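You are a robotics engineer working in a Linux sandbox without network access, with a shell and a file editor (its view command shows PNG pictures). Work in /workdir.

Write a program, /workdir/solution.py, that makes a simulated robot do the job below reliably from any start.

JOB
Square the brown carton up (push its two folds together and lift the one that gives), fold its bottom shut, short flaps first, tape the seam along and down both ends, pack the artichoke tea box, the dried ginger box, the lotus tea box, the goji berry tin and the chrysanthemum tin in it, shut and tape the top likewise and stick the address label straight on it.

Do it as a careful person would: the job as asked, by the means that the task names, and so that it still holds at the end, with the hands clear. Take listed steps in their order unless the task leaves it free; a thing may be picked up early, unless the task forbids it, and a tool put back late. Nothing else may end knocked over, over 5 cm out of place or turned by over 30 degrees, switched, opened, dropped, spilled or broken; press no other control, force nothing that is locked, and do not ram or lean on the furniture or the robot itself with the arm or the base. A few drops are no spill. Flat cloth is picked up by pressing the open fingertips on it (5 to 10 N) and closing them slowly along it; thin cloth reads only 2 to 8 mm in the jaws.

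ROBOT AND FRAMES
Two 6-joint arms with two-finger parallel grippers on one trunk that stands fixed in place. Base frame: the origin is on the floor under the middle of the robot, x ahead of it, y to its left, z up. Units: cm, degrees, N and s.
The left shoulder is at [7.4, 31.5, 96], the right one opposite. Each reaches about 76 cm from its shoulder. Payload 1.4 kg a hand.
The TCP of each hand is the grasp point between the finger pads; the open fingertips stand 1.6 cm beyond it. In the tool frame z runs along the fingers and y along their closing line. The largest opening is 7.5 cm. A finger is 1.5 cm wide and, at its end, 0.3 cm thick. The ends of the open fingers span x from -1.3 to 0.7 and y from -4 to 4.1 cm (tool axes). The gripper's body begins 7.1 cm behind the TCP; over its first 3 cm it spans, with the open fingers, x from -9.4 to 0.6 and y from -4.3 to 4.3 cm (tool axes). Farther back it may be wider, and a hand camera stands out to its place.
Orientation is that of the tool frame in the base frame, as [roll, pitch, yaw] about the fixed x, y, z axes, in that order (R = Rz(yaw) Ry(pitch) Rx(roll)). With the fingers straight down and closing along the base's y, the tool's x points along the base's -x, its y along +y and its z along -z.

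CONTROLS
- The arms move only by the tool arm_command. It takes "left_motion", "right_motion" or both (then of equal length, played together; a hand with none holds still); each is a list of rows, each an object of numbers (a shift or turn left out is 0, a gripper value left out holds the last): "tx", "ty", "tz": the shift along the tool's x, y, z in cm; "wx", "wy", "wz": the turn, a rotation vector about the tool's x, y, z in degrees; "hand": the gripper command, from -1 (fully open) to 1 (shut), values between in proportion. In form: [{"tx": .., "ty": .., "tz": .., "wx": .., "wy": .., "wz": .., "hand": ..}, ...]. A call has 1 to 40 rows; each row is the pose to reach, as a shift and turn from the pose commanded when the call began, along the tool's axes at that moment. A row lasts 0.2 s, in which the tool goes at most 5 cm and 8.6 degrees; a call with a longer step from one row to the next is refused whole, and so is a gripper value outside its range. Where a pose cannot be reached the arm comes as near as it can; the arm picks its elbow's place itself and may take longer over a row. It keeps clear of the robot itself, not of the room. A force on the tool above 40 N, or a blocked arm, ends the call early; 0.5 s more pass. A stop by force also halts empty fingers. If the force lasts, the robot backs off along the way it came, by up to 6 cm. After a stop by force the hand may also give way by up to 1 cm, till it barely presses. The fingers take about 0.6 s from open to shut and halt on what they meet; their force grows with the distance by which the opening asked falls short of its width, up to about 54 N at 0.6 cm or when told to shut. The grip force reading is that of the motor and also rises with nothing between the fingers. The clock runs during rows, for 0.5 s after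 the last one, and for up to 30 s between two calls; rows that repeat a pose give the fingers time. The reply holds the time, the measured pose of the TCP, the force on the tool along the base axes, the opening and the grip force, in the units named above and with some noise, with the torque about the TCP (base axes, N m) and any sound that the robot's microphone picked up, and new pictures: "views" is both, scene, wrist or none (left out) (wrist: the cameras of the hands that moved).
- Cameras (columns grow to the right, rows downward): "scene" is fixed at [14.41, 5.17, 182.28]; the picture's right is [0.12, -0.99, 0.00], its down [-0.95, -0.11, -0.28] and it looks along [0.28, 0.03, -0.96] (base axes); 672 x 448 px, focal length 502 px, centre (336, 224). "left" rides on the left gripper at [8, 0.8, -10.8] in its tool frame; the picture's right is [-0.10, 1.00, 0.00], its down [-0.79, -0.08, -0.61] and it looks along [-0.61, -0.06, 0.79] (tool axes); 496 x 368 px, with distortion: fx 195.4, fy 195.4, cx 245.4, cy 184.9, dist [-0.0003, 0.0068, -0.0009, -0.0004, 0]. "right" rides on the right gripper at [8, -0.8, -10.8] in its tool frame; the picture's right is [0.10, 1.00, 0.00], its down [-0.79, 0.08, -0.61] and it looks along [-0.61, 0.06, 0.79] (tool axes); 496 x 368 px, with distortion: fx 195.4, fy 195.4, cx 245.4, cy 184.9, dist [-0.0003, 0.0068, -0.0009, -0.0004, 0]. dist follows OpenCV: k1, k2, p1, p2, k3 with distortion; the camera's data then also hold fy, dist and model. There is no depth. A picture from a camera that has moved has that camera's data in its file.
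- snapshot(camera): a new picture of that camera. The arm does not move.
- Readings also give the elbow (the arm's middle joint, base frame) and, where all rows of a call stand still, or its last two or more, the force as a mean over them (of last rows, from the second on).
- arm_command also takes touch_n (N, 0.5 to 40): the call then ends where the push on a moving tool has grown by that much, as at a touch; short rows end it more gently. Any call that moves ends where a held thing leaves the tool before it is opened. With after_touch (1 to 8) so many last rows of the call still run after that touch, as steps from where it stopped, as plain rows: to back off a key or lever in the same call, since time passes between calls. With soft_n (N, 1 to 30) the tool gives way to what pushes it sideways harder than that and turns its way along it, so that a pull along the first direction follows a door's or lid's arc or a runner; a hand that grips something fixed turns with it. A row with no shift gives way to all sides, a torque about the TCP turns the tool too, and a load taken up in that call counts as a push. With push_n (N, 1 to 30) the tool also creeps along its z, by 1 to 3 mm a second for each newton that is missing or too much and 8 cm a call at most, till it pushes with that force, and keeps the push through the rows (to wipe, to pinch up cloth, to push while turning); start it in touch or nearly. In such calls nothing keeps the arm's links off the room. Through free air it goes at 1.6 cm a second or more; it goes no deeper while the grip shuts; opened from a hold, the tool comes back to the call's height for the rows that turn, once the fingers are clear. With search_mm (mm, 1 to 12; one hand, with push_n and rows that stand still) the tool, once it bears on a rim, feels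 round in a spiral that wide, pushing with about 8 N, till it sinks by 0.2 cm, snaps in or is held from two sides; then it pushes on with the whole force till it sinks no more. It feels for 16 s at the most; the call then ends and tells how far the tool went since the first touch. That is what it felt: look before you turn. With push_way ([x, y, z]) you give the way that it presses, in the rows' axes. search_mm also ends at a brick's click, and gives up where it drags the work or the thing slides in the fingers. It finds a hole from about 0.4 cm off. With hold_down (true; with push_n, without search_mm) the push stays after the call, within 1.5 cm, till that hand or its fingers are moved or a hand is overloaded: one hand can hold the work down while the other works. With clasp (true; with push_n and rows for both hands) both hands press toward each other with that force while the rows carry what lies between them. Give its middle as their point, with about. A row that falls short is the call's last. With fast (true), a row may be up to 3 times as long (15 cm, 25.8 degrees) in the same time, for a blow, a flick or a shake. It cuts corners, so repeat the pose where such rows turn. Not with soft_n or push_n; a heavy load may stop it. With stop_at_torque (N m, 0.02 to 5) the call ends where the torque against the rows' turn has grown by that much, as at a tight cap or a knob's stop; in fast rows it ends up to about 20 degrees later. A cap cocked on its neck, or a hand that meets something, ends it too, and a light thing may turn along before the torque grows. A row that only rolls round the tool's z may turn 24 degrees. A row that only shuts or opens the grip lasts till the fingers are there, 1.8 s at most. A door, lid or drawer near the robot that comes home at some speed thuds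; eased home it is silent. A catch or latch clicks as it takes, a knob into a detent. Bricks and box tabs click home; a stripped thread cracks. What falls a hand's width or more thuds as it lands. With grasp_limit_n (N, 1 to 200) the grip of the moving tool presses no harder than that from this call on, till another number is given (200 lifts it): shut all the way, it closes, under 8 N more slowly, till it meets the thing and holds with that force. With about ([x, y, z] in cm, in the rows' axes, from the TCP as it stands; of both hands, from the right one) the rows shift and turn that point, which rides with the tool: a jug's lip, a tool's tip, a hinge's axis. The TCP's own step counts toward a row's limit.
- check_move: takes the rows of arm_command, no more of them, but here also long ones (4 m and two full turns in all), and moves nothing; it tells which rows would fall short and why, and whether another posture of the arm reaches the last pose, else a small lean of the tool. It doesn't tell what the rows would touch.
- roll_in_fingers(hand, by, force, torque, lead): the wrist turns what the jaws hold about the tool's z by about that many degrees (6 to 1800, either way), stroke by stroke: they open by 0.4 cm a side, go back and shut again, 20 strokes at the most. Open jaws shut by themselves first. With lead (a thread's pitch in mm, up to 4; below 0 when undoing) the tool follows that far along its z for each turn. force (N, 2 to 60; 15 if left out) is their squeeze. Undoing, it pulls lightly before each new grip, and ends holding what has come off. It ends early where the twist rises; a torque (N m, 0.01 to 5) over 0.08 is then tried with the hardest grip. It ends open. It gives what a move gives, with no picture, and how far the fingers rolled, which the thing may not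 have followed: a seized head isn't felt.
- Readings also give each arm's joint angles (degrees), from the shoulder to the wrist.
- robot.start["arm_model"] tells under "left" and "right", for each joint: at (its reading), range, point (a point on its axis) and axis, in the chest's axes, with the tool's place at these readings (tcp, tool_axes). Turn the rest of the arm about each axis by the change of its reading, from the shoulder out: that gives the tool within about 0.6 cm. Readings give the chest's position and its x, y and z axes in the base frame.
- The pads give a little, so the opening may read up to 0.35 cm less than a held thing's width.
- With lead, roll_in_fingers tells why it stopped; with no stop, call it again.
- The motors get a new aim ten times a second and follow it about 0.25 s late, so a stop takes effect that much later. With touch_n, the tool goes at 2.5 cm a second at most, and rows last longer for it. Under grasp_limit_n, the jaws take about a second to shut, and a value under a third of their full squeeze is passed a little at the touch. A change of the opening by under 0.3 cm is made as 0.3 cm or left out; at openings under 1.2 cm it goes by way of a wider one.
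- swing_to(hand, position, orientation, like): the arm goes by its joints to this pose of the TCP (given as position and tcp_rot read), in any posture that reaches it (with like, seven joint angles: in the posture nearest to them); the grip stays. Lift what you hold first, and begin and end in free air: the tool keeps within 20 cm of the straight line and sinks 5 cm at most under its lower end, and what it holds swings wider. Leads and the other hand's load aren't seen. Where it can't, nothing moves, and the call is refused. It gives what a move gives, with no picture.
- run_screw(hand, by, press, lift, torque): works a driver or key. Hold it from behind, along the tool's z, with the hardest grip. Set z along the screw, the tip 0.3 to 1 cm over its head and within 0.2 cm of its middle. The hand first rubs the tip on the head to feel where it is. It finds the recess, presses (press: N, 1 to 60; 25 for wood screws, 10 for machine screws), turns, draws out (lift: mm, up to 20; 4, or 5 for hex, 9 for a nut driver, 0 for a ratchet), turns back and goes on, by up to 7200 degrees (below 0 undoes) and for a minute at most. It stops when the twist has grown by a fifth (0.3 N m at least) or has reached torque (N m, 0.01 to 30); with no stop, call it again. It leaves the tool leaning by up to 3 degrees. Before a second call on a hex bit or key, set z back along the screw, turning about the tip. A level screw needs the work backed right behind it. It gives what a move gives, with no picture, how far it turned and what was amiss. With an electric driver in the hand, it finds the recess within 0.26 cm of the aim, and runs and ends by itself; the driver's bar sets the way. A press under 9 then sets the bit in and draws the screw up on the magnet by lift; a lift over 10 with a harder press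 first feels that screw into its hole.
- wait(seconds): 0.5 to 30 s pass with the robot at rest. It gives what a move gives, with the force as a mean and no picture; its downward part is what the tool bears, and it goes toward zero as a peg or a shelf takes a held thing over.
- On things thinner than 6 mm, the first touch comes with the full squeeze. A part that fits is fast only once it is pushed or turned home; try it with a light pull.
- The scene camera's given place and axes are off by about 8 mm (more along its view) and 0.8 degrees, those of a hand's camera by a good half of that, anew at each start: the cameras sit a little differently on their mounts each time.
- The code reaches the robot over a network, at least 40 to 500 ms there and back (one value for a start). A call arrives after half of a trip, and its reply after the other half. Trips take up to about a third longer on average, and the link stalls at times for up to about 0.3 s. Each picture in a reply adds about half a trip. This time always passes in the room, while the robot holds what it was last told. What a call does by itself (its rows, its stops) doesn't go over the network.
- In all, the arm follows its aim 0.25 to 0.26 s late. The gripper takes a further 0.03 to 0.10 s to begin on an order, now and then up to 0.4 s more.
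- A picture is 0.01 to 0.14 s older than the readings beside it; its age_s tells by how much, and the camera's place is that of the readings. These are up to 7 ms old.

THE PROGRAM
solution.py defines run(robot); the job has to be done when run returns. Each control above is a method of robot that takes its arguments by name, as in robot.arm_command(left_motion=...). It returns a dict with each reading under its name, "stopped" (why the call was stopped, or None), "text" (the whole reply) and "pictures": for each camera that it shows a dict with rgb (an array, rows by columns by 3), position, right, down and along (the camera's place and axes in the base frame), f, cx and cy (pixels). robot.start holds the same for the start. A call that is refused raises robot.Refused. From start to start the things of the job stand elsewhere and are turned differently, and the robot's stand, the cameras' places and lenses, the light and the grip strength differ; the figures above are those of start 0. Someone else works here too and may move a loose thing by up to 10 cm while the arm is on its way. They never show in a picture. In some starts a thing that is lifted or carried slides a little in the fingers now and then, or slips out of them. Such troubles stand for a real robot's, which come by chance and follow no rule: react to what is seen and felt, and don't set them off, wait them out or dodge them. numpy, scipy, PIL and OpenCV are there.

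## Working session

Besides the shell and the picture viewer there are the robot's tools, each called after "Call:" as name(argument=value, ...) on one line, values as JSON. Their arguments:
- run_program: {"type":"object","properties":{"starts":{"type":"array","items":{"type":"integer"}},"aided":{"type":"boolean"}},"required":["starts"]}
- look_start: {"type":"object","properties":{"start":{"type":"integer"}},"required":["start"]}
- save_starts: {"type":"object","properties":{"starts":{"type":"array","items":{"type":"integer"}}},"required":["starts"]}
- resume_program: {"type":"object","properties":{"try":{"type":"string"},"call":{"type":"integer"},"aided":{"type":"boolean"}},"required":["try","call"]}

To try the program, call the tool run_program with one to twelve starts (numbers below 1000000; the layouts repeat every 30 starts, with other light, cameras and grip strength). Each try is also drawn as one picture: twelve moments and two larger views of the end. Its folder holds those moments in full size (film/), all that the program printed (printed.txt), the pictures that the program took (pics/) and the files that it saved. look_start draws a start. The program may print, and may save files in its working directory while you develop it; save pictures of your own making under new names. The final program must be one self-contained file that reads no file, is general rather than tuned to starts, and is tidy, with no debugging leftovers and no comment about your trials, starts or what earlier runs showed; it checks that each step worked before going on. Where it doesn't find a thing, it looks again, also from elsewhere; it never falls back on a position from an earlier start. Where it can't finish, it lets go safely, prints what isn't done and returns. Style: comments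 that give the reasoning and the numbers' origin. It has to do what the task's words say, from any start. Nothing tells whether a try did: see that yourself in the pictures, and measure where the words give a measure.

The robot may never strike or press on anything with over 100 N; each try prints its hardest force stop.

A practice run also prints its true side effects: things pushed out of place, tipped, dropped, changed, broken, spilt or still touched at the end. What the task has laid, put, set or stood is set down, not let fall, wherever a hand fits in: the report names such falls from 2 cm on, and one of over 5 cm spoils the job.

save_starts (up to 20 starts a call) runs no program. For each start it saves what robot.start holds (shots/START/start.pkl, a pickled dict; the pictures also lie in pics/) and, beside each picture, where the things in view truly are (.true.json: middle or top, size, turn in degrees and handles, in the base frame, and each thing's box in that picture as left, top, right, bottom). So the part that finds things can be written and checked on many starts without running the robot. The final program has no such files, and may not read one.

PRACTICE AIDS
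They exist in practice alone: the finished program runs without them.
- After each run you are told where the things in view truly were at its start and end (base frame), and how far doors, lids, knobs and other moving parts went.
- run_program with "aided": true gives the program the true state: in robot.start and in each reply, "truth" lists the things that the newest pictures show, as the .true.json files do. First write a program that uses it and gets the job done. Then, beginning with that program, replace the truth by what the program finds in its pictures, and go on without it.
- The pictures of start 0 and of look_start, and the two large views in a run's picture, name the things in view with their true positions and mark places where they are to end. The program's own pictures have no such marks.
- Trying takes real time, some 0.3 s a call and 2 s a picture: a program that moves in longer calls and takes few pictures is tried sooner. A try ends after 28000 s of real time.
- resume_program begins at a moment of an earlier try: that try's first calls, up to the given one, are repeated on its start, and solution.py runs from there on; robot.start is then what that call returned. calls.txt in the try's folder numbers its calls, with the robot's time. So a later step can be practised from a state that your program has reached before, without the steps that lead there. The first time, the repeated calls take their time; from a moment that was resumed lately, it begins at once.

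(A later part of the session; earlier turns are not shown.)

```bash
cd /workdir; sed -n 420,813p src/g_job.py
```

```text
                      + [end @ (lifting(over, 87, reach=reach) + (ahead, 0, 2.7))], speed=10, rest=3)
        show(self, 'hang', 'red tape gun')  #D
        arms.try_move(right=[(end @ lifting(tilt, 87, reach=reach)).pushing(-1.5 * Z) for tilt in (73, 81, 90)], speed=8)
        show(self, 'down')  #D
        arms.try_move(right=end @ lifting(90, 87, reach=reach), opening=dict(right=2.5), rest=3)
        arms.move(right=end @ lifting(90, 87, 9.5, reach=reach), speed=10)
        self.carton.place, self.carton.lying = place, False
        self.see(others=self.maybe)
        if self.carton.lying:
            raise Trouble('the carton has not stood up')

    def ease_to_lay(self, start, ends):
        edge, reach = Pose((HIGH + CARD) / 2 * X), HIGH + CARD / 2
        ways = [laying_down(start, end) for end in ends]
        hands = [(s, hand_balls(0), [[point @ clasping(s) for point in way] + [way[-1] @ clasping(s, off=2)] for way in ways]) for s in SIDES]
        lying = self.carton.copy(place=Pose())
        lying.turn_over()
        lift = [('right', hand_balls(5), [edge @ lifting(0, 0, along, 30, reach) for along in (4.3, 10.5)])]
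        feet = [(-HIGH / 2 - FLAP, y, 0) for y in (-8, 8)]
        return np.minimum(self.ease(hands), self.ease_at(ends, lift, lying.points(), feet))

    def lay_down(self):
        """Clasp the ends, lift, tip it away and let it down. The hands cannot turn all the way
        with it, so for the last third it stands on its edge and turns between them."""
        if self.carton.lying:
            return
        arms, start = self.arms, self.carton.place
        end, _ = self.best_place(lambda ends: self.ease_to_lay(start, ends), spot(start.p[0] + 6, start.p[1] - 5, -18))
        self.approach(SHUT, **{s: laying_down(start, end)[0] @ clasping(s, off=2.5) for s in SIDES})
        way, lying = laying_down(self.carton.place, end), self.carton.copy(place=end)
        lying.turn_over()
        self.maybe = [self.carton.copy(), self.carton.copy(place=end @ Pose(-15 * X)), lying.copy()]
        arms.try_move(**{s: [way[0] @ clasping(s, off=0.5), way[0] @ clasping(s, 2), way[0] @ clasping(s, 10.5)] for s in SIDES}, speed=4, rest=2)
        show(self, 'clasp')  #D
        arms.try_move(**{s: [point @ clasping(s, 10.5) for point in way[1:]] for s in SIDES}, speed=7, spin=25)
        film(self); show(self, 'laid')  #D
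        arms.move(**{s: [way[-1] @ clasping(s), way[-1] @ clasping(s, off=2.5)] for s in SIDES}, speed=5)
        self.world.carton = lying
        arms.move(**{s: [way[-1] @ clasping(s, off=3) + up * Z for up in (0, 5)] for s in SIDES}, speed=10)
        self.see(others=self.maybe)
        if not self.carton.lying:
            raise Trouble('the carton has not tipped over')

    # ------------------------------------------------------------ folding

    def flap(self, wall):
        return self.carton.flaps['upper', wall]

    def fold_shut(self):
        """Ends with the right hand holding both long flaps down."""
        self.taped = False
        if min(self.flap('left'), self.flap('right')) < 50 and max(self.flap('near'), self.flap('far')) < 18:
            self.fold_short_flaps()
        self.fold_long_flaps()

    def pinch(self, side, wall):
        """From over a flap's edge."""
        self.arms.move(**{side: [self.carton.rim @ rolling(wall, self.flap(wall), back) for back in (4, 0)]}, speed=7)
        if not 0.1 < self.arms.grip(side, 0) < 0.8:
            raise Trouble('the %s flap is not between the fingers' % wall)
        show(self, 'pinched')  #D

    def roll(self, side, wall, angle, force=0):
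        """Turn a pinched flap in. At the end the hand takes up so much of its spring."""
        poses = [rolling(wall, a, force=-3 * Z) for a in np.linspace(self.flap(wall), angle, 5)[1:]]
        if force:
            poses[-1] = rolling(wall, angle, force=-force * flap_normal(wall, angle))
        self.arms.try_move(**{side: [self.carton.rim @ pose for pose in poses]}, speed=6, spin=24)
        self.carton.set_flaps(angle, wall)
        show(self, 'rolled ' + wall)  #D

    def lag(self, side, normal):
        """How far a fingertip has stayed behind, along a direction in the carton's axes."""
        return (self.arms.tip(side) - self.arms.goal[side] @ TIP) @ self.carton.rim.R @ normal

    def fold_short_flaps(self):
        """Crease each in the fingers: pushed, a new crease shoves the light carton away. Then push both
        at once, so that the pushes cancel, and well past flat: they spring back by two fifths."""
        arms = self.arms
        for wall in ('right', 'left'):
            if self.flap(wall) < 11:
                self.approach(dict(left=4, right=0), left=self.carton.rim @ rolling(wall, self.flap(wall), 5), right=REST['right'])
                self.pinch('left', wall)
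                self.roll('left', wall, 40)
                arms.move(left=[self.carton.rim @ rolling(wall, angle) for angle in (31, 22)], speed=8, spin=30)
                arms.grip('left', 2.5)
                arms.move(left=self.carton.rim @ rolling(wall, 22, 4.5), speed=10)
                self.carton.set_flaps(18, wall)
        before = min(self.flap('left'), self.flap('right'))
        self.approach(SHUT, **{s: self.carton.rim @ folding_short(s, before, off=3.5) for s in SIDES})
        rim, force = self.carton.rim, dict.fromkeys(SIDES, 4.0)
        arms.move(**{s: [rim @ folding_short(s, before, off=off) for off in (1.2, -0.2)] for s in SIDES}, speed=5)
        for angle in (max(45, before + 15), 85, 126):
            for _ in range(3):
                arms.try_move(**{s: [rim @ folding_short(s, a, force[s]) for a in ((before + angle) / 2, angle)] for s in SIDES}, speed=7)
                lags, before = {s: self.lag(s, flap_normal(s, angle)) for s in SIDES}, angle
                force = {s: float(np.clip(force[s] + 1.3 * lags[s], 2, 10)) for s in SIDES}  # the arms give 1 cm to 1.3 N
                show(self, 'short%d' % angle, f1(force.values()))  #D
                if max(lags.values()) < 0.7:
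                    break
        arms.move(**{s: [rim @ folding_short(s, 100, force[s] / 2), rim @ folding_short(s, 70), rim @ folding_short(s, 60, off=2),
                         rim @ folding_short(s, 60, off=2) + 6 * Z] for s in SIDES}, speed=10)
        self.carton.set_flaps(66, 'left', 'right')

    def fold_long_flaps(self):
        """A long flap jams on short flaps that stand up, so the left hand holds those down
        until the near flap lies on them, and then the near flap until the far one is down too."""
        arms, force = self.arms, 6.5
        if self.flap('near') < 36:
            self.approach(dict(left=7.5, right=4), SIDES, left=self.carton.rim @ holding_short(10), right=self.carton.rim @ rolling('near', self.flap('near'), 5))
            if min(self.flap('left'), self.flap('right')) < 45:
                raise Trouble('a short flap has not folded')
            rim = self.carton.rim
            arms.try_move(left=[rim @ holding_short(4), rim @ holding_short(0, 2.5)], speed=7)
            self.pinch('right', 'near')
            self.roll('right', 'near', 40)
            film(self)  #D
            arms.move(left=[rim @ holding_short(2), rim @ holding_short(7)], speed=12)
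            self.turn_down('near', force)
        else:
            self.approach(dict(left=0, right=BOTH), left=self.carton.rim @ holding_near(12), right=self.carton.rim @ pressing('near', self.flap('near')) + 5 * Z)
            rim = self.carton.rim
        force = self.press_home('near', force)
        arms.move(left=[rim @ holding_near(5), rim @ holding_near(1.5)], opening=dict(left=0), speed=12)
        arms.try_move(left=[rim @ holding_near(), rim @ holding_near(0, force + 1)], speed=5)
        far = self.flap('far')
        arms.move(right=[rim @ pressing('near'), rim @ pressing('near') + 9 * Z,
                         rim @ (rolling('far', far, 5) if far < 36 else pressing('far', far) + 4 * Z)], opening=dict(right=4 if far < 36 else BOTH), speed=12)
        self.carton.set_flaps(90, 'left', 'right', 'near')
        self.see(scan=['near'])
        if self.flap('near') < 72:
            raise Trouble('the near flap has come up again')
        if far < 36:
            self.pinch('right', 'far')
            self.turn_down('far', force)
        self.press_home('far', force)
        arms.try_move(left=[rim @ holding_near(), rim @ holding_near(8)], right=self.carton.rim @ pressing('far', 90, 11), speed=8)
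        self.carton.set_flaps(90, *OUT)
        self.see(scan=['near', 'far'])
        if min(self.flap('near'), self.flap('far')) < 72:
            raise Trouble('the long flaps are not held down')
        self.carton.set_flaps(90, *OUT)
        self.flaps_held = True

    def turn_down(self, wall, force):
        """The hand cannot turn all the way with a pinched flap. From 60 degrees on a push no longer shoves
        the carton, so there it opens and turns back, which brings the inner finger out from under the flap."""
        self.roll('right', wall, 60, 0.8 * force)
        for angle, hand, opening in ((60, 32, 1.8), (66, 0, BOTH)):
            self.arms.try_move(right=self.carton.rim @ rolling(wall, angle, 0, -force * flap_normal(wall, angle), hand, opening), opening=dict(right=opening))
        self.carton.set_flaps(66, wall)
        film(self); show(self, 'unrolled')  #D

    def press_home(self, wall, force):
        """Gives the force that it took."""
        start = self.flap(wall)
        way = [(angle, np.interp(angle, (46, 66), (0.3, 1))) for angle in np.linspace(start, 90, 4)]
        for _ in range(3):
            self.arms.try_move(right=[self.carton.rim @ pressing(wall, angle, share * force) for angle, share in way], speed=6)
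            lag, way = self.lag('right', Z), way[-1:]
            show(self, wall + '90', '%.1f' % force)  #D
            if lag < 0.4:
                break
            force = min(force + 0.8 + 1.3 * lag, 11)
        if abs(lag) > 1.2:  # it jams, or the finger has slipped off
            raise Trouble('the %s flap does not go down' % wall)
        return force

    # ------------------------------------------------------------ taping

    def take_gun(self):
        arms = self.arms
        self.reach_for('tape gun', 'left', 5, lambda: [GUN_GRIP + up * Z for up in (9, 4.5, 0)])
        if abs(arms.grip('left', 0, grasp_limit_n=200) - GRIPPED['tape gun']) > 0.5:
            arms.grip('left', 5)
            raise Trouble('the tape gun is not between the fingers')
        self.hold('tape gun', 'left', GUN_GRIP, GUN_BALLS)
        arms.load['left'] = GUN_WEIGHT * Z, GUN_GRIP.inv() @ GUN_BALANCE
        self.eyes.doubt('left arm', (0, 0.7, 0.7, 0.7, 0.3, 0.3))  # the load bends the arm beyond what the motors feel
        arms.move(left=arms.goal['left'] + 9 * Z, speed=10)

    def with_gun(self, y, z, lean, onward=0, down=0):
        """The left hand's pose for a place of the roller, however the gun sits in the fingers."""
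        gun = self.world.places['tape gun']
        return self.carton.rim @ (gun_over(y, z, lean) @ gun.inv()).pushing((0, onward, -down), gun.p)

    def gun_aloft(self, y, z, lean):
        return self.carton.rim @ aloft(self.carton.rim.inv() @ self.with_gun(y, z, lean))

    def roller(self):
        return self.carton.rim.inv() @ self.eyes.place('tape gun').p

    def check_gun(self):
        self.check_held('tape gun')
        found = self.eyes.look_at_held('tape gun', 'scene', 'left')
        show_look(self, 'tape gun')  #D
        far, round_ = (self.world.places['tape gun'] @ GUN_GRIP).gap(Pose())
        if not found or far > 3 or round_ > 15:
            raise Trouble('the tape gun has slid in the fingers')

    def tape(self):
        """A short piece holds the flaps, so that the right hand can get out of the way of the whole strip."""
        if not self.flaps_held and not self.taped:
            self.fold_shut()
        if self.flaps_held or not self.check_tape():
            self.take_gun()
            if self.flaps_held:
                self.tack()
            self.lay_strip()
            self.put_back('tape gun')
            if not self.check_tape():
                raise Trouble('the tape does not cover the seam and both ends')

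    def check_flaps(self):
        """The long flaps come up together, and the pictures may show it of only one."""
        self.taped = min(self.flap('near'), self.flap('far')) > 72
        self.carton.set_flaps(90, *OUT)
        if not self.taped:
            raise Trouble('the tape does not hold the flaps')

    def too_low(self):
        """By how much the roller is lower than the joints tell; for when it bears on the top."""
        show(self, 'roller', f1(self.roller()))  #D
        return np.clip(self.roller()[2] - TOP, -1, 2)

    def tack(self):
        arms, gun = self.arms, self.with_gun
        self.approach(left=self.gun_aloft(2, TOP + 4, 15))
        self.check_gun()
        arms.try_move(left=[gun(2, TOP + 3, 15), gun(2, TOP + 0.2, 15), gun(2, TOP + 0.5, 15, 0, 5)], speed=(8, 4, 4), rest=2)
        top = TOP + self.too_low()
        arms.try_move(left=[gun(9, top, 18, 1, 5), gun(9.4, top + 1, 18), gun(9.4, top + 13, 20), self.gun_aloft(9.4, TOP + 4, 20)],
                      speed=(4, 4, 8, 14))  # the tape tears on the blade once 12 cm hang free
        arms.move(right=[self.carton.rim @ pressing('far') + up * Z for up in (0, 5)], speed=5)
        self.flaps_held = False
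        self.see(scan=['near', 'far'])
        self.check_flaps()

    def run_gun(self, stations, raised=0, then=()):
        poses = [self.with_gun(y, z + raised, lean, onward, down) for y, z, lean, onward, down, _ in stations]
        return self.arms.try_move(left=poses + list(then), speed=[station[-1] for station in stations] + [16] * len(then))

    def lay_strip(self):
        """Each call ends with the roller on the top, which then bears the gun."""
        arms = self.arms
        self.approach(dict(right=0), left=self.gun_aloft(-3, TOP + 4, 12), right=self.carton.rim @ bracing(4))
        self.check_gun()
        rim = self.carton.rim
        arms.move(right=[rim @ bracing(1), rim @ bracing(-0.3), rim @ bracing(force=10)], speed=5)
        if self.run_gun(TAPE_RIGHT):
            film(self)  #D
            raised = self.too_low()
            self.check_held('tape gun')
            if self.run_gun(TAPE_TOP, raised):
                show(self, 'top', f1(self.roller()))  #D
                self.check_held('tape gun')
                self.run_gun(TAPE_LEFT, raised, [self.gun_aloft(END - 2, TOP + 4, 25)])
                show(self, 'taped')  #D
                return arms.move(right=[rim @ bracing(), rim @ bracing(5)], speed=8)
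        raise Trouble('the tape gun was held up')

    def check_tape(self):
        """Each hand looks at its end wall, and the scene camera at the top."""
        rim = self.carton.rim
        ends = {s: (rim @ (OUT[s] * (LONG / 2 + CARD) - 2 * Z), rim.R @ OUT[s]) for s in SIDES}
        self.approach(SHUT, ['near', 'far'], **{s: self.viewpoint(s, *ends[s]) for s in SIDES})
        self.check_flaps()
        rim = self.carton.rim
        parts = [([(x, y, CARD / 2) for x in (-0.8, 0.8) for y in range(-10, 11, 2)], Z)]
        parts += [([OUT[s] * (LONG / 2 + CARD) + [x, 0, -z] for x in (-0.6, 0.6) for z in (1, 2, 3)], OUT[s]) for s in SIDES]
        likes = [self.eyes.shows('orange', rim @ np.array(points, float), rim.R @ normal) for points, normal in parts]
        note('tape', *[''.join('?' if v != v else '%d' % min(9, v * 10) for v in like) for like in likes])  #D
        return all((like < 0.3).mean() < 0.15 for like in likes)

    # ------------------------------------------------------------ packing

    def pack(self):
        """The nearest first, as the hand reaches over its place for the others."""
        shoulder, places = self.arms.chain['left'].points[0], self.world.places
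        self.taped = False
        while len(self.packed) < len(GOODS):
            name = min((name for name in GOODS if name not in self.packed), key=lambda name: norm(places[name].p - shoulder))
            if not self.in_carton(name):
                self.put_in(name, SLOTS['box' if GOODS[name] is BOX else 'tin'][sum(GOODS[other] is GOODS[name] for other in self.packed)])
            self.packed.append(name)
            del self.world.places[name]  # from here on it is hidden

    def way_to(self, name, pitch):
        """Across a box or a tin, from the easiest side. Out of reach, the hand comes a little
        askew, which the box follows as the fingers shut, and if need be it leans toward it."""
        pose, size = self.world.places[name], GOODS[name]
        yaws = np.add.outer((0, 180), (-20, -10, 0, 10, 20)).ravel() if size is BOX else range(0, 360, 15)
        ways = np.array([(yaw, lean) for yaw in yaws for lean in range(-30, 31, 5)])
        grasps = [Pose(GRIP_UP * Z, turn(yaw * Z) @ turn(lean * X) @ tool(0, pitch)) @ Pose(PAD * (pitch == 0) * X) for yaw, lean in ways]
        leads = [[grasp @ Pose(-7 * Z) + 3 * Z, grasp + 4.5 * Z, grasp] for grasp in grasps]  # the camera looks along the fingers
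        poses = [pose @ step for lead in leads for step in (*lead, lead[-1] + 7 * Z)]
        blocks = self.world.room(without=[name]) + list(self.carton.plates().values())
        eases = self.arms.ease('left', poses, blocks, hand_balls(size[1] + 1.6)).reshape(-1, 4).min(1)
        pick = int(np.argmax(np.minimum(eases, 1.5) - 0.04 * abs(ways[:, 1]) - 0.015 * abs(wrap(ways[:, 0], 180)) * (size is BOX)))
        note('grasp', name, ways[pick], 'ease %.1f' % eases[pick])  #D
        return leads[pick]

    def in_carton(self, name):
        x, y, z = self.carton.rim.inv() @ self.world.places[name].p
        return name in GOODS and abs(x) < WIDE / 2 and abs(y) < LONG / 2 and z < 0

    def put_in(self, name, slot):
        arms, world = self.arms, self.world
        arms.travel(right=REST['right'])
        grip = self.reach_for(name, 'left', 7.2, lambda: self.way_to(name, slot[2]))
        width = arms.grip('left', 0, grasp_limit_n=12)
        if not 3.6 < width < 6.2:
            arms.grip('left', 7.2, grasp_limit_n=200)
            raise Trouble('the %s is not between the fingers' % name)
        show(self, 'grip', name)  #D
        self.hold(name, 'left', grip, beads(*np.outer((-1, 1), X) * (GOODS[name][0] - GRIPPED[name]) / 2, 2.9, 2))
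        arms.try_move(left=arms.goal['left'] + 7 * Z, speed=10)
        self.check_held(name)
        self.approach(left=self.carton.rim @ packing(slot, OVER_FLAPS))
        self.check_held(name)
        rim = self.carton.rim
        arms.try_move(left=[rim @ packing(slot, up) for up in (OVER_FLAPS - 1, 11, 5)], speed=10)
        film(self); show(self, 'in', name)  #D
        arms.try_move(left=rim @ packing(slot, -0.4), speed=5, rest=1)
        show(self, 'set', name)  #D
        self.release(name, rim @ Pose([slot[0], slot[1], FLOOR + BOX[2] / 2], turn(90 * Z)))
        arms.grip('left', max(arms.width('left'), GRIPPED[name]) + 0.8, grasp_limit_n=200)
        arms.try_move(left=[rim @ packing(slot, up) for up in (5, 11, OVER_FLAPS)], speed=12)
        self.eyes.look_at(name, 'scene', 'left', within=5); show_look(self, name); show(self, 'out', name)  #D

    # ------------------------------------------------------------ the label

    def way_to_label(self):
        blocks = self.world.room(without=['address label', 'label feeder']) + list(self.carton.plates().values())
        poses = [self.world.places['address label'] @ (grip + shift) for grip in LABEL_GRIPS for shift in (0 * X, -4 * X, 8 * Z - 4 * X)]
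        eases = self.arms.ease('right', poses, blocks, hand_balls(3)).reshape(-1, 3).min(1)
        note('grasp label', int(np.argmax(np.minimum(eases, 1.5))), 'ease %.1f' % eases.max())  #D
        return [LABEL_GRIPS[int(np.argmax(np.minimum(eases, 1.5)))] - back * X for back in (4.5, 2, 0)]

    def take_label(self):
        arms, name = self.arms, 'address label'
        arms.travel(left=REST['left'])
        grip = self.label_grip = self.reach_for(name, 'right', 3.5, self.way_to_label)
        label = self.world.places[name]
        arms.grip('right', 0)
        show(self, 'label', name)  #D
        arms.try_move(right=[label @ (grip + shift) for shift in ((-0.5, 0, 1.5), (-2, 0, 5), (-4, 0, 9))], speed=5)
        self.hold(name, 'right', tilted(grip, 102), np.vstack([beads((-4, y, 0), (4.5, y, 0), 2, 3) for y in (-2, 2)]))  # it droops by 12 degrees
        self.eyes.doubt(name, (0.5, 0.5, 0.5, 8, 0, 3))
        show(self, 'peeled', name)  #D
        self.eyes.take('scene', 'right')
        bare = self.eyes.shows('dark', label @ np.array([(x, y, 0) for x in (1, 3, 5) for y in (-2.5, 0, 2.5)]), Z)
        note('feeder', bare.round(1))  #D
        if (bare > 0.5).sum() < 3 <= (bare < 0.5).sum():
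            self.release(name, label)
            raise Trouble('the label is still on the feeder')

    def stick_label(self):
        """The label clings to the lower finger, so the left hand holds it down while that one draws out."""
        arms, name = self.arms, 'address label'
        if name not in self.world.holder:
            self.take_label()
        grip = self.label_grip
        self.approach(dict(left=0), left=self.carton.rim @ smoothing(9, 0, 7), right=self.carton.rim @ labelling(grip, 10))
        rim = self.carton.rim
        show(self, 'over', name)  #D
        arms.try_move(right=[rim @ labelling(grip, up) for up in (4, 2, 1, 0)], speed=5)
        film(self, 'scene', 'left'); show(self, 'down', name)  #D
        arms.try_move(left=[rim @ smoothing(3, 0, 3), rim @ smoothing(3, 0), rim @ smoothing(3, 0, 0, 6)], speed=6, rest=2)
        show(self, 'held', name)  #D
        arms.try_move(right=rim @ labelling(grip, 0.5), opening=dict(right=1.2), rest=2)
        arms.try_move(right=[rim @ Pose(shift) @ labelling(grip, 0.5) for shift in ((0, -3, 0.2), (0, -6, 1.5), (0, -8, 6))], speed=4)
        self.release(name, rim @ LABEL_PLACE)
        arms.try_move(left=[rim @ smoothing(3, 0), rim @ smoothing(3, 0, 4)], speed=8)
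        film(self, 'scene', 'left', 'right'); show(self, 'free', name)  #D

    def smooth_label(self):
        """From the middle outward."""
        arms, name = self.arms, 'address label'
        self.approach(SHUT, left=self.carton.rim @ smoothing(3, 0, 5), right=REST['right'])
        rim = self.carton.rim
        for across, first, last in ((0, 3, -5), (2.4, 0, 5), (2.4, 0, -5), (-2.4, 0, 5), (-2.4, 0, -5)):
            arms.move(left=[rim @ smoothing(first, across, 1.5), rim @ smoothing(first, across), rim @ smoothing(first, across, 0, 5),
                            rim @ smoothing(last, across, 0, 5), rim @ smoothing(last, across, 1.5)], speed=6)
        show(self, 'smoothed', name)  #D
        arms.move(left=rim @ smoothing(0, 0, 8))
        self.approach(**REST)
        self.world.places[name] = self.carton.rim @ LABEL_PLACE
        found = self.eyes.look_at(name, *CAMERAS, within=5)
        show_look(self, name)  #D
        off, crooked = (self.carton.rim @ LABEL_PLACE).gap(self.world.places[name])
        note('label off %.1f crooked %.1f' % (off, crooked), found)  #D
        if not found or off > 3 or crooked > 8:
            raise Trouble('the label does not lie straight on the carton')
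```

```bash
cd /workdir; cat src/a_geom.py src/b_arm.py src/c_move.py
```

```text
import collections
import copy
import functools
import itertools
import math
import re

import cv2
import numpy as np
from scipy.spatial import ConvexHull
from scipy.spatial.transform import Rotation

SIDES = ('left', 'right')
X, Y, Z = np.eye(3)


def vec(*v):
    return np.array(v, float)


def norm(v):
    return float(np.linalg.norm(v))


def unit(v):
    return np.asarray(v, float) / norm(v)


def sin(deg):
    return math.sin(math.radians(deg))


def cos(deg):
    return math.cos(math.radians(deg))


def wrap(deg, period=360):
    return (deg + period / 2) % period - period / 2


def heading(v):
    return math.degrees(math.atan2(v[1], v[0]))


def turn(v):
    """Rotation matrix of a rotation vector in degrees."""
    return cv2.Rodrigues(np.radians(np.asarray(v, float)))[0]


def turn_of(R):
    return np.degrees(Rotation.from_matrix(R).as_rotvec())


def nearest_rotation(M):
    u, _, vt = np.linalg.svd(M)
    return u @ vt


def frame(z, y):
    """Axes with z as given and y as near to the given one as it can be."""
    z = unit(z)
    x = unit(np.cross(y, z))
    return np.column_stack([x, np.cross(z, x), z])


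def tool(yaw=0, pitch=0, roll=0, spin=0):
    """Fingers down, then spun about themselves, raised to point ahead (pitch),
    leaned to point to the left (roll) and turned about the vertical (yaw)."""
    return turn(yaw * Z) @ turn(roll * X) @ turn(-pitch * Y) @ frame(-Z, Y) @ turn(spin * Z)


class Pose:
    """A place and its axes; 'a @ b' is b, given in a's axes."""

    def __init__(self, p=(0, 0, 0), R=None):
        self.p = np.array(p, float)
        self.R = np.eye(3) if R is None else R
        self.push = None

    def pushing(self, force, at=None):
        """This pose for a hand that is to push with a force (in the pose's outer axes) at a point of the tool."""
        pose = Pose(self.p, self.R)
        pose.push = (np.asarray(force, float), TIP if at is None else at)
        return pose

    def __matmul__(self, other):
        if isinstance(other, Pose):
            pose = Pose(self.p + self.R @ other.p, self.R @ other.R)
            pose.push = other.push and (self.R @ other.push[0], other.push[1])
            return pose
        return self.p + np.asarray(other, float) @ self.R.T

    def __add__(self, shift):
        return Pose(self.p + shift, self.R)

    def __sub__(self, shift):
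        return Pose(self.p - shift, self.R)

    def inv(self):
        return Pose(-self.R.T @ self.p, self.R.T)

    def toward(self, other, share):
        return Pose(self.p + share * (other.p - self.p), self.R @ turn(share * turn_of(self.R.T @ other.R)))

    def gap(self, other):
        return norm(other.p - self.p), norm(turn_of(self.R.T @ other.R))


TIP = vec(0, 0, 1.6)  # the fingertips in the tool frame


def tip_at(point, R):
    return Pose(point - R @ TIP, R)


# ---------------------------------------------------------------- the arms' shape and reach

JOINTS = [0, 1, 3, 4, 5, 6]  # the third of the seven readings belongs to no joint
SQUARE = vec(0, 0, 90, 0, 90, 0)  # the posture with the upper arm upright and the rest pointing ahead
WRIST = vec(-4.45, 0, -16.7)  # where the last two axes cross, in the tool frame (arm model)


def beads(a, b, radius, count):
    """Balls (x, y, z, radius) in a row."""
    return np.c_[np.linspace(a, b, count), np.full(count, radius)]


def hand_balls(opening):
    """The gripper in its tool frame: two wedge-shaped fingers, the body and the camera on its stalk."""
    balls = [beads((8, 0, -10.8), (9, 0, -12.2), 2, 2), beads((1, 0, -13), (6, 0, -13), 1, 3)]
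    for s in (1, -1):
        y = s * opening / 2
        balls += [beads((-0.3, y, 1.1), (-0.3, y + s, -6), 0.8, 5), beads((-1.6, y, -0.8), (-7.6, y + s, -6), 0.8, 5),
                  beads((-8.2, 3.4 * s, -7.8), (-0.7, 3.3 * s, -8.3), 1.6, 4), [(-7.9, 3.4 * s, -7.6, 2.2)]]
    return np.vstack(balls)


class Chain:
    """Kinematics of one arm, from the robot's own arm model. Joint angles come in rows."""

    def __init__(self, start, side):
        model, chest = start['arm_model'][side], np.array(start['chest position'])
        self.zero = np.array(model['at'])[JOINTS]
        self.low, self.high = np.array(model['range'])[JOINTS].T
        self.points = np.array(model['point'])[JOINTS] + chest
        self.axes = np.array([unit(model['axis'][j]) for j in JOINTS])
        self.tcp = Pose(np.array(model['tcp']) + chest, nearest_rotation(np.array(model['tool_axes']).T))
        self.points, self.axes, self.tcp, self.zero = *self.links(SQUARE), self.pose(SQUARE), SQUARE
        _, shoulder, elbow, bend, _, _ = self.points
        wrist = self.tcp @ WRIST
        self.upper, self.fore, self.stub = norm(elbow - shoulder), norm(bend - elbow), norm(wrist - bend)
        self.straight = math.degrees(math.asin((bend - elbow)[2] / self.fore))
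        self.low[2] = self.straight + 10  # the elbow keeps some bend, so that it can still give
        # The links as the scene camera shows them, by the joint that each one follows.
        self.balls = {1: beads(shoulder + 9 * Z, elbow, 4.5, 4),
                      2: beads(elbow + [3, 0, 5], bend, 4, 6),
                      3: beads(wrist + 6 * Z, wrist, 3.6, 2),
                      4: beads(wrist + 3 * X, wrist + 6 * X, 3.4, 2)}

    def frames(self, Q):
        """For each joint, how its link has turned and shifted from the square posture."""
        angles = np.radians(np.atleast_2d(Q) - self.zero)[:, :, None, None]
        R, t, frames = np.eye(3), np.zeros(3), []
        for j, (point, axis) in enumerate(zip(self.points, self.axes)):
            K = np.cross(np.eye(3), axis)
            own = np.eye(3) + np.sin(angles[:, j]) * K + (1 - np.cos(angles[:, j])) * (K @ K)
            t, R = t + (R @ (point - own @ point)[..., None])[..., 0], R @ own
            frames.append((R, t))
        return frames

    def links(self, q):
        frames = self.frames(q)
        return (np.array([R[0] @ point + t[0] for (R, t), point in zip(frames, self.points)]),
                np.array([R[0] @ axis for (R, _), axis in zip(frames, self.axes)]))

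    def poses(self, Q):
        return [Pose(t, R) @ self.tcp for R, t in zip(*self.frames(Q)[-1])]

    def pose(self, q):
        return self.poses(q)[0]

    def solve(self, poses):
        """Joint angles for poses, elbow up. A pose too far away gets a straight elbow."""
        R, wrist = np.array([p.R for p in poses]), np.array([p @ WRIST for p in poses]) - self.points[0]
        base = np.arctan2(wrist[:, 1], wrist[:, 0])
        out = np.c_[np.cos(base), np.sin(base), 0 * base]
        along = R[:, :, 2]
        pitch = np.arctan2(-along[:, 2], (along * out).sum(1))
        sway = np.arcsin(np.clip((along * np.cross(Z, out)).sum(1), -1, 1))
        under = -np.sin(pitch)[:, None] * out - np.cos(pitch)[:, None] * Z
        roll = np.arctan2((np.cross(R[:, :, 0], under) * along).sum(1), (R[:, :, 0] * under).sum(1))
        shoulder = self.points[1] - self.points[0]
        r = np.hypot(*wrist.T[:2]) - shoulder[0] - self.stub * np.cos(pitch)
        z = wrist[:, 2] - shoulder[2] + self.stub * np.sin(pitch)
        bend = np.arccos(np.clip((r * r + z * z - self.upper ** 2 - self.fore ** 2) / (2 * self.upper * self.fore), -1, 1))
        lean = np.arctan2(r, z) - np.arctan2(self.fore * np.sin(bend), self.upper + self.fore * np.cos(bend))
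        elbow = bend + math.radians(self.straight)
        sense = np.sign(self.axes[0, 2])  # the two arms count these three joints as mirror images
        return np.degrees(np.c_[sense * base, lean, elbow, pitch - lean - elbow + np.pi / 2, np.pi / 2 - sense * sway, -sense * roll])

    def margin(self, Q):
        """Degrees left to the nearest joint limit."""
        return np.minimum(Q - self.low, self.high - Q).min(-1)

    def body(self, Q, hand):
        """The arm's balls and those given in the tool frame, as (postures, balls, 4)."""
        frames = self.frames(Q)
        parts = [*self.balls.items(), (5, np.c_[self.tcp @ hand[:, :3], hand[:, 3]])]
        centres = np.concatenate([b[:, :3] @ frames[j][0].transpose(0, 2, 1) + frames[j][1][:, None] for j, b in parts], 1)
        radii = np.concatenate([b[:, 3] for _, b in parts])
        return np.dstack([centres, np.broadcast_to(radii, centres.shape[:2])])


class Block:
    """A box to keep clear of: its middle's pose and its size."""

    def __init__(self, pose, size):
        self.pose, self.half = pose, np.asarray(size, float) / 2

    def gap(self, balls):
        d = abs(self.pose.inv() @ balls[..., :3]) - self.half
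        return (np.linalg.norm(np.maximum(d, 0), axis=-1) + np.minimum(d.max(-1), 0) - balls[..., 3]).min(-1)


def gap_between(a, b):
    """The least gap between two sets of balls, posture by posture."""
    squares = (a[..., :3] ** 2).sum(-1)[:, :, None] + (b[..., :3] ** 2).sum(-1)[:, None] - 2 * a[..., :3] @ b[..., :3].transpose(0, 2, 1)
    return (np.sqrt(np.maximum(squares, 0)) - a[:, :, None, 3] - b[:, None, :, 3]).min((1, 2))


# ---------------------------------------------------------------- moving the arms

STIFFNESS = vec(80, 80, 80, 10, 10, 10)  # N m per radian, from how far the tool gives under a known force
ROW_S = 0.2
CLEAR, APART = 3, 7  # gaps kept on the way: to things, and between the arms (the robot itself halts at 5)


class Trouble(Exception):
    """A step has not worked."""


def other(side):
    return 'right' if side == 'left' else 'left'


class Arms:
    """Moves the arms to poses in the base frame. The joints are soft, so the pose sent (the
    aim) lies beyond the pose wanted (the goal) by what the push and the load will bend them."""

    def __init__(self, robot, obstacles):
        self.robot, self.obstacles, self.reply = robot, obstacles, robot.start
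        self.chain = {s: Chain(robot.start, s) for s in SIDES}
        self.fault = {s: np.zeros(6) for s in SIDES}  # what the joints' readings are off by; the cameras find it
        self.read = {s: self.reading(s) for s in SIDES}
        self.goal, self.aim = dict(self.read), dict(self.read)
        self.adrift = set()  # arms whose aim the robot has changed on its own
        self.load = dict.fromkeys(SIDES)  # a weight as an upward force, and its point in the tool frame
        self.held = dict.fromkeys(SIDES, np.zeros((0, 4)))  # balls in the tool frame
        self.dice = np.random.default_rng(0)

    def call(self, control, **args):
        self.reply = getattr(self.robot, control)(**args)
        self.read = {s: self.reading(s) for s in SIDES}
        trace(self, control, self.reply)  #D
        return self.reply

    def reading(self, side):
        angles = self.reply[side + '_tcp_rot']
        return Pose(self.reply[side + '_position'], Rotation.from_euler('xyz', angles, degrees=True).as_matrix())

    def pose(self, side):
        """Where the tool truly is."""
        chain, q = self.chain[side], np.array(self.reply[side + '_joint angles'])[JOINTS]
        read, true = chain.poses([q, q + self.fault[side]])
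        return true @ read.inv() @ self.read[side]

    def tip(self, side):
        return self.pose(side) @ TIP

    def width(self, side):
        return self.reply[side + '_width']

    def hand(self, side):
        return np.vstack([hand_balls(self.width(side)), self.held[side]])

    def balls(self, side, pose):
        return self.chain[side].body(self.chain[side].solve([pose]), self.hand(side))

    def aims(self, side, goals):
        chain, aims = self.chain[side], []
        for goal, q in zip(goals, chain.solve(goals)):
            now, bend = chain.pose(q), -self.fault[side]
            for force, at in filter(None, (goal.push, self.load[side])):
                points, axes = chain.links(q)
                bend = bend + np.degrees(np.cross(axes, (now @ at - points) / 100) @ force / STIFFNESS)
            aims.append(chain.pose(q + bend) @ now.inv() @ goal)
        return aims

    def move(self, **args):
        if not self.try_move(**args):
            raise Trouble('an arm was held up')

    def try_move(self, speed=20, spin=40, opening=None, late=False, rest=0, **args):
        """Straight lines through the poses given as left= and right= (cm/s, for all or for each; degrees/s), then so
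        many rows of rest. The fingers take their opening at once, or late. Tells whether the arms went all the way."""
        goals = {s: args.pop(s) for s in SIDES if s in args}
        goals = {s: [g] if isinstance(g, Pose) else g for s, g in goals.items()}
        ways = {s: self.aims(s, g) for s, g in goals.items()}
        rows = {s: [self.aim[s]] for s in ways}
        for k, pace in enumerate(np.broadcast_to(speed, max(map(len, ways.values())))):
            legs = {s: (rows[s][-1], way[min(k, len(way) - 1)]) for s, way in ways.items()}
            far, round_ = np.max([a.gap(b) for a, b in legs.values()], axis=0)
            count = max(1, math.ceil(max(far / pace, round_ / spin) / ROW_S - 1e-6))
            for s, (a, b) in legs.items():
                rows[s] += [a.toward(b, (i + 1) / count) for i in range(count)]
        rows = {s: r[1:] + r[-1:] * rest for s, r in rows.items()}
        count = len(next(iter(rows.values())))
        for first in range(0, count, 40):
            part = {s: r[first:first + 40] for s, r in rows.items()}
            reply = self.call('arm_command', **{s + '_motion': [self.row(s, pose, None if late and k < count - 3 else opening)
                                                                for k, pose in enumerate(part[s], first)] for s in part}, **args)
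            self.goal.update({s: goals[s][-1] for s in part})
            self.aim.update({s: part[s][-1] for s in part})
            if reply['stopped'] or 'out of reach' in reply['text']:
                for s in SIDES if reply['stopped'] else part:
                    self.lose_aim(s, part.get(s), reply)
                return False
        return True

    def lose_aim(self, side, rows, reply):
        """After a stop the robot keeps both tools where they are; after a row out of reach, it aims about at that row."""
        short = re.search(r'out of reach[^\n]*?row (\d+)', reply['text'])
        self.goal[side] = self.pose(side)
        if short and not reply['stopped']:
            self.aim[side] = rows[min(max(int(short[1]) - 2, 0), len(rows) - 1)]
        else:
            self.aim[side], = self.aims(side, [self.goal[side]])
        self.adrift.add(side)

    def row(self, side, pose, opening):
        step = self.aim[side].inv() @ pose
        row = dict(zip(('tx', 'ty', 'tz', 'wx', 'wy', 'wz'), map(float, np.r_[step.p, turn_of(step.R)].round(4))))
        if opening and side in opening:
            row['hand'] = float(np.clip(1 - 2 * opening[side] / 7.5, -1, 1))
        return row

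    def grip(self, side, opening, **args):
        self.try_move(**{side: self.goal[side]}, opening={side: opening}, rest=2, **args)
        return self.width(side)

    def wait(self, seconds):
        self.call('wait', seconds=seconds)

    def regain_aim(self, side):
        """Rows count from the robot's aim; swing_to sets that outright. Only in free air."""
        aim, = self.aims(side, [self.goal[side]])
        self.adrift.discard(side)
        try:
            self.call('swing_to', hand=side, position=aim.p.tolist(),
                      orientation=Rotation.from_matrix(aim.R).as_euler('xyz', degrees=True).tolist(),
                      like=self.reply[side + '_joint angles'])
            self.aim[side] = aim
        except self.robot.Refused:
            self.aim[side], = self.aims(side, [self.pose(side)])

    def travel(self, opening=None, **goals):
        """Through free air to these poses, round whatever is in the way; both arms at once where they can.
        The fingers move only at the end, lest they shut on something in passing."""
        for _ in range(3):
            for side in sorted(self.adrift & set(goals)):
                self.regain_aim(side)
            blocks = self.obstacles()
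            if len(goals) == 2 and self.together(goals, blocks, opening):
                return
            order = sorted(goals, key=lambda s: -gap_between(self.balls(s, goals[s]), self.balls(other(s), self.goal[other(s)]))[0])
            if all(self.follow({s: self.route(s, goals[s], blocks, self.balls(other(s), self.goal[other(s)]))}, opening) for s in order):
                return
            for side in sorted(self.adrift & set(goals)):
                self.try_move(**{side: self.pose(side) + 2 * Z}, speed=8)
        raise Trouble('an arm cannot get where it has to go')

    def together(self, goals, blocks, opening):
        routes = {s: self.route(s, goals[s], blocks, None) for s in SIDES}
        count = max(rows[-1] for _, rows, _ in routes.values())
        left, right = (self.chain[s].body(resample(*routes[s][:2], count), self.hand(s)) for s in SIDES)
        gaps = gap_between(left, right)
        return gaps.min() > min(APART, gaps[0], gaps[-1]) - 0.5 and self.follow(routes, opening)

    def follow(self, routes, opening):
        count = max(rows[-1] for _, rows, _ in routes.values())
        ways = {s: self.chain[s].poses(resample(Q, rows, count))[1:-1] + [goal] for s, (Q, rows, goal) in routes.items()}
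        return self.try_move(**ways, speed=24, spin=42, opening=opening, late=True)

    def route(self, side, goal, blocks, other_arm):
        """The way on which the joints turn evenly if that is free, else the best of many ways
        over two points in between. Gives postures, the rows it takes to get to each, and the goal."""
        chain, start = self.chain[side], self.goal[side]
        ends = chain.solve([start, goal])
        best = np.linspace(*ends, 4)
        cost, = self.shortfall(side, best[None], blocks, other_arm)
        for spread in (6, 10, 14, 5, 3):
            if cost <= 0:
                break
            shifts = self.dice.normal(0, spread / 2, (40, 2, 3)) + [0, 0, 0.7 * spread]
            if spread > 5:
                bases = [start.toward(goal, share) for pair in self.dice.uniform(0, 0.35, (40, 2)) for share in (pair[0], 1 - pair[1])]
            else:
                bases, shifts = chain.poses(best[1:3]) * 40, shifts - [0, 0, 0.5 * spread]
            vias = chain.solve([base + shift for base, shift in zip(bases, shifts.reshape(-1, 3))])
            vias = np.clip(vias, chain.low + 4, chain.high - 4).reshape(40, 2, 6)
            ways = np.concatenate([np.tile(ends[0], (40, 1, 1)), vias, np.tile(ends[1], (40, 1, 1))], 1)
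            costs = self.shortfall(side, ways, blocks, other_arm)
            pick = np.argmin(costs + 1e-4 * np.linalg.norm(np.diff(ways, axis=1), axis=2).sum(1))
            if costs[pick] < cost:
                best, cost = ways[pick], costs[pick]
        if cost > 0: note('route', side, 'short by %.1f' % cost)  #D
        Q = np.vstack([np.linspace(a, b, 12, endpoint=False) for a, b in zip(best, best[1:])] + [ends[1:]])
        poses = chain.poses(Q)
        steps = [a.gap(b) for a, b in zip(poses, poses[1:])]
        return Q, np.cumsum([0] + [max(far / 4.2, round_ / 7.6, 1e-6) for far, round_ in steps]), goal

    def shortfall(self, side, ways, blocks, other_arm):
        """By how much each way comes too near to anything. Near its ends it may be as near as they are."""
        shares = np.linspace(0, 1, 9, endpoint=False)[:, None]
        Q = (ways[:, :-1, None] * (1 - shares) + ways[:, 1:, None] * shares).reshape(len(ways), -1, 6)
        Q = np.concatenate([Q, ways[:, -1:]], 1)
        balls = self.chain[side].body(Q.reshape(-1, 6), self.hand(side))[:, 4:]
        gaps = [block.gap(balls) - CLEAR for block in blocks]
        if other_arm is not None:
            gaps.append(gap_between(balls, other_arm) - APART)
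        gaps = np.reshape(gaps, (-1, *Q.shape[:2]))
        places = balls[:, :, :3].mean(1).reshape(*Q.shape[:2], 3)
        wanted = np.minimum(0, np.minimum(*(gaps[..., k, None] + 0.1 * np.linalg.norm(places - places[:, k, None], axis=2) for k in (0, -1))))
        return np.maximum(wanted - 0.4 - gaps, 0).max((0, 2))

    def ease(self, side, poses, blocks, hand):
        """How comfortable poses are: the gap to things in cm, or less if a joint is near its end (8 degrees count 1 cm)."""
        chain = self.chain[side]
        Q = chain.solve(poses)
        balls = chain.body(Q, hand)[:, 4:]
        return np.min([chain.margin(Q) / 8] + [block.gap(balls) for block in blocks], axis=0)


def resample(Q, rows, count):
    at = np.linspace(0, rows[-1], max(2, math.ceil(count) + 1))
    return np.column_stack([np.interp(at, rows, q) for q in Q.T])
```

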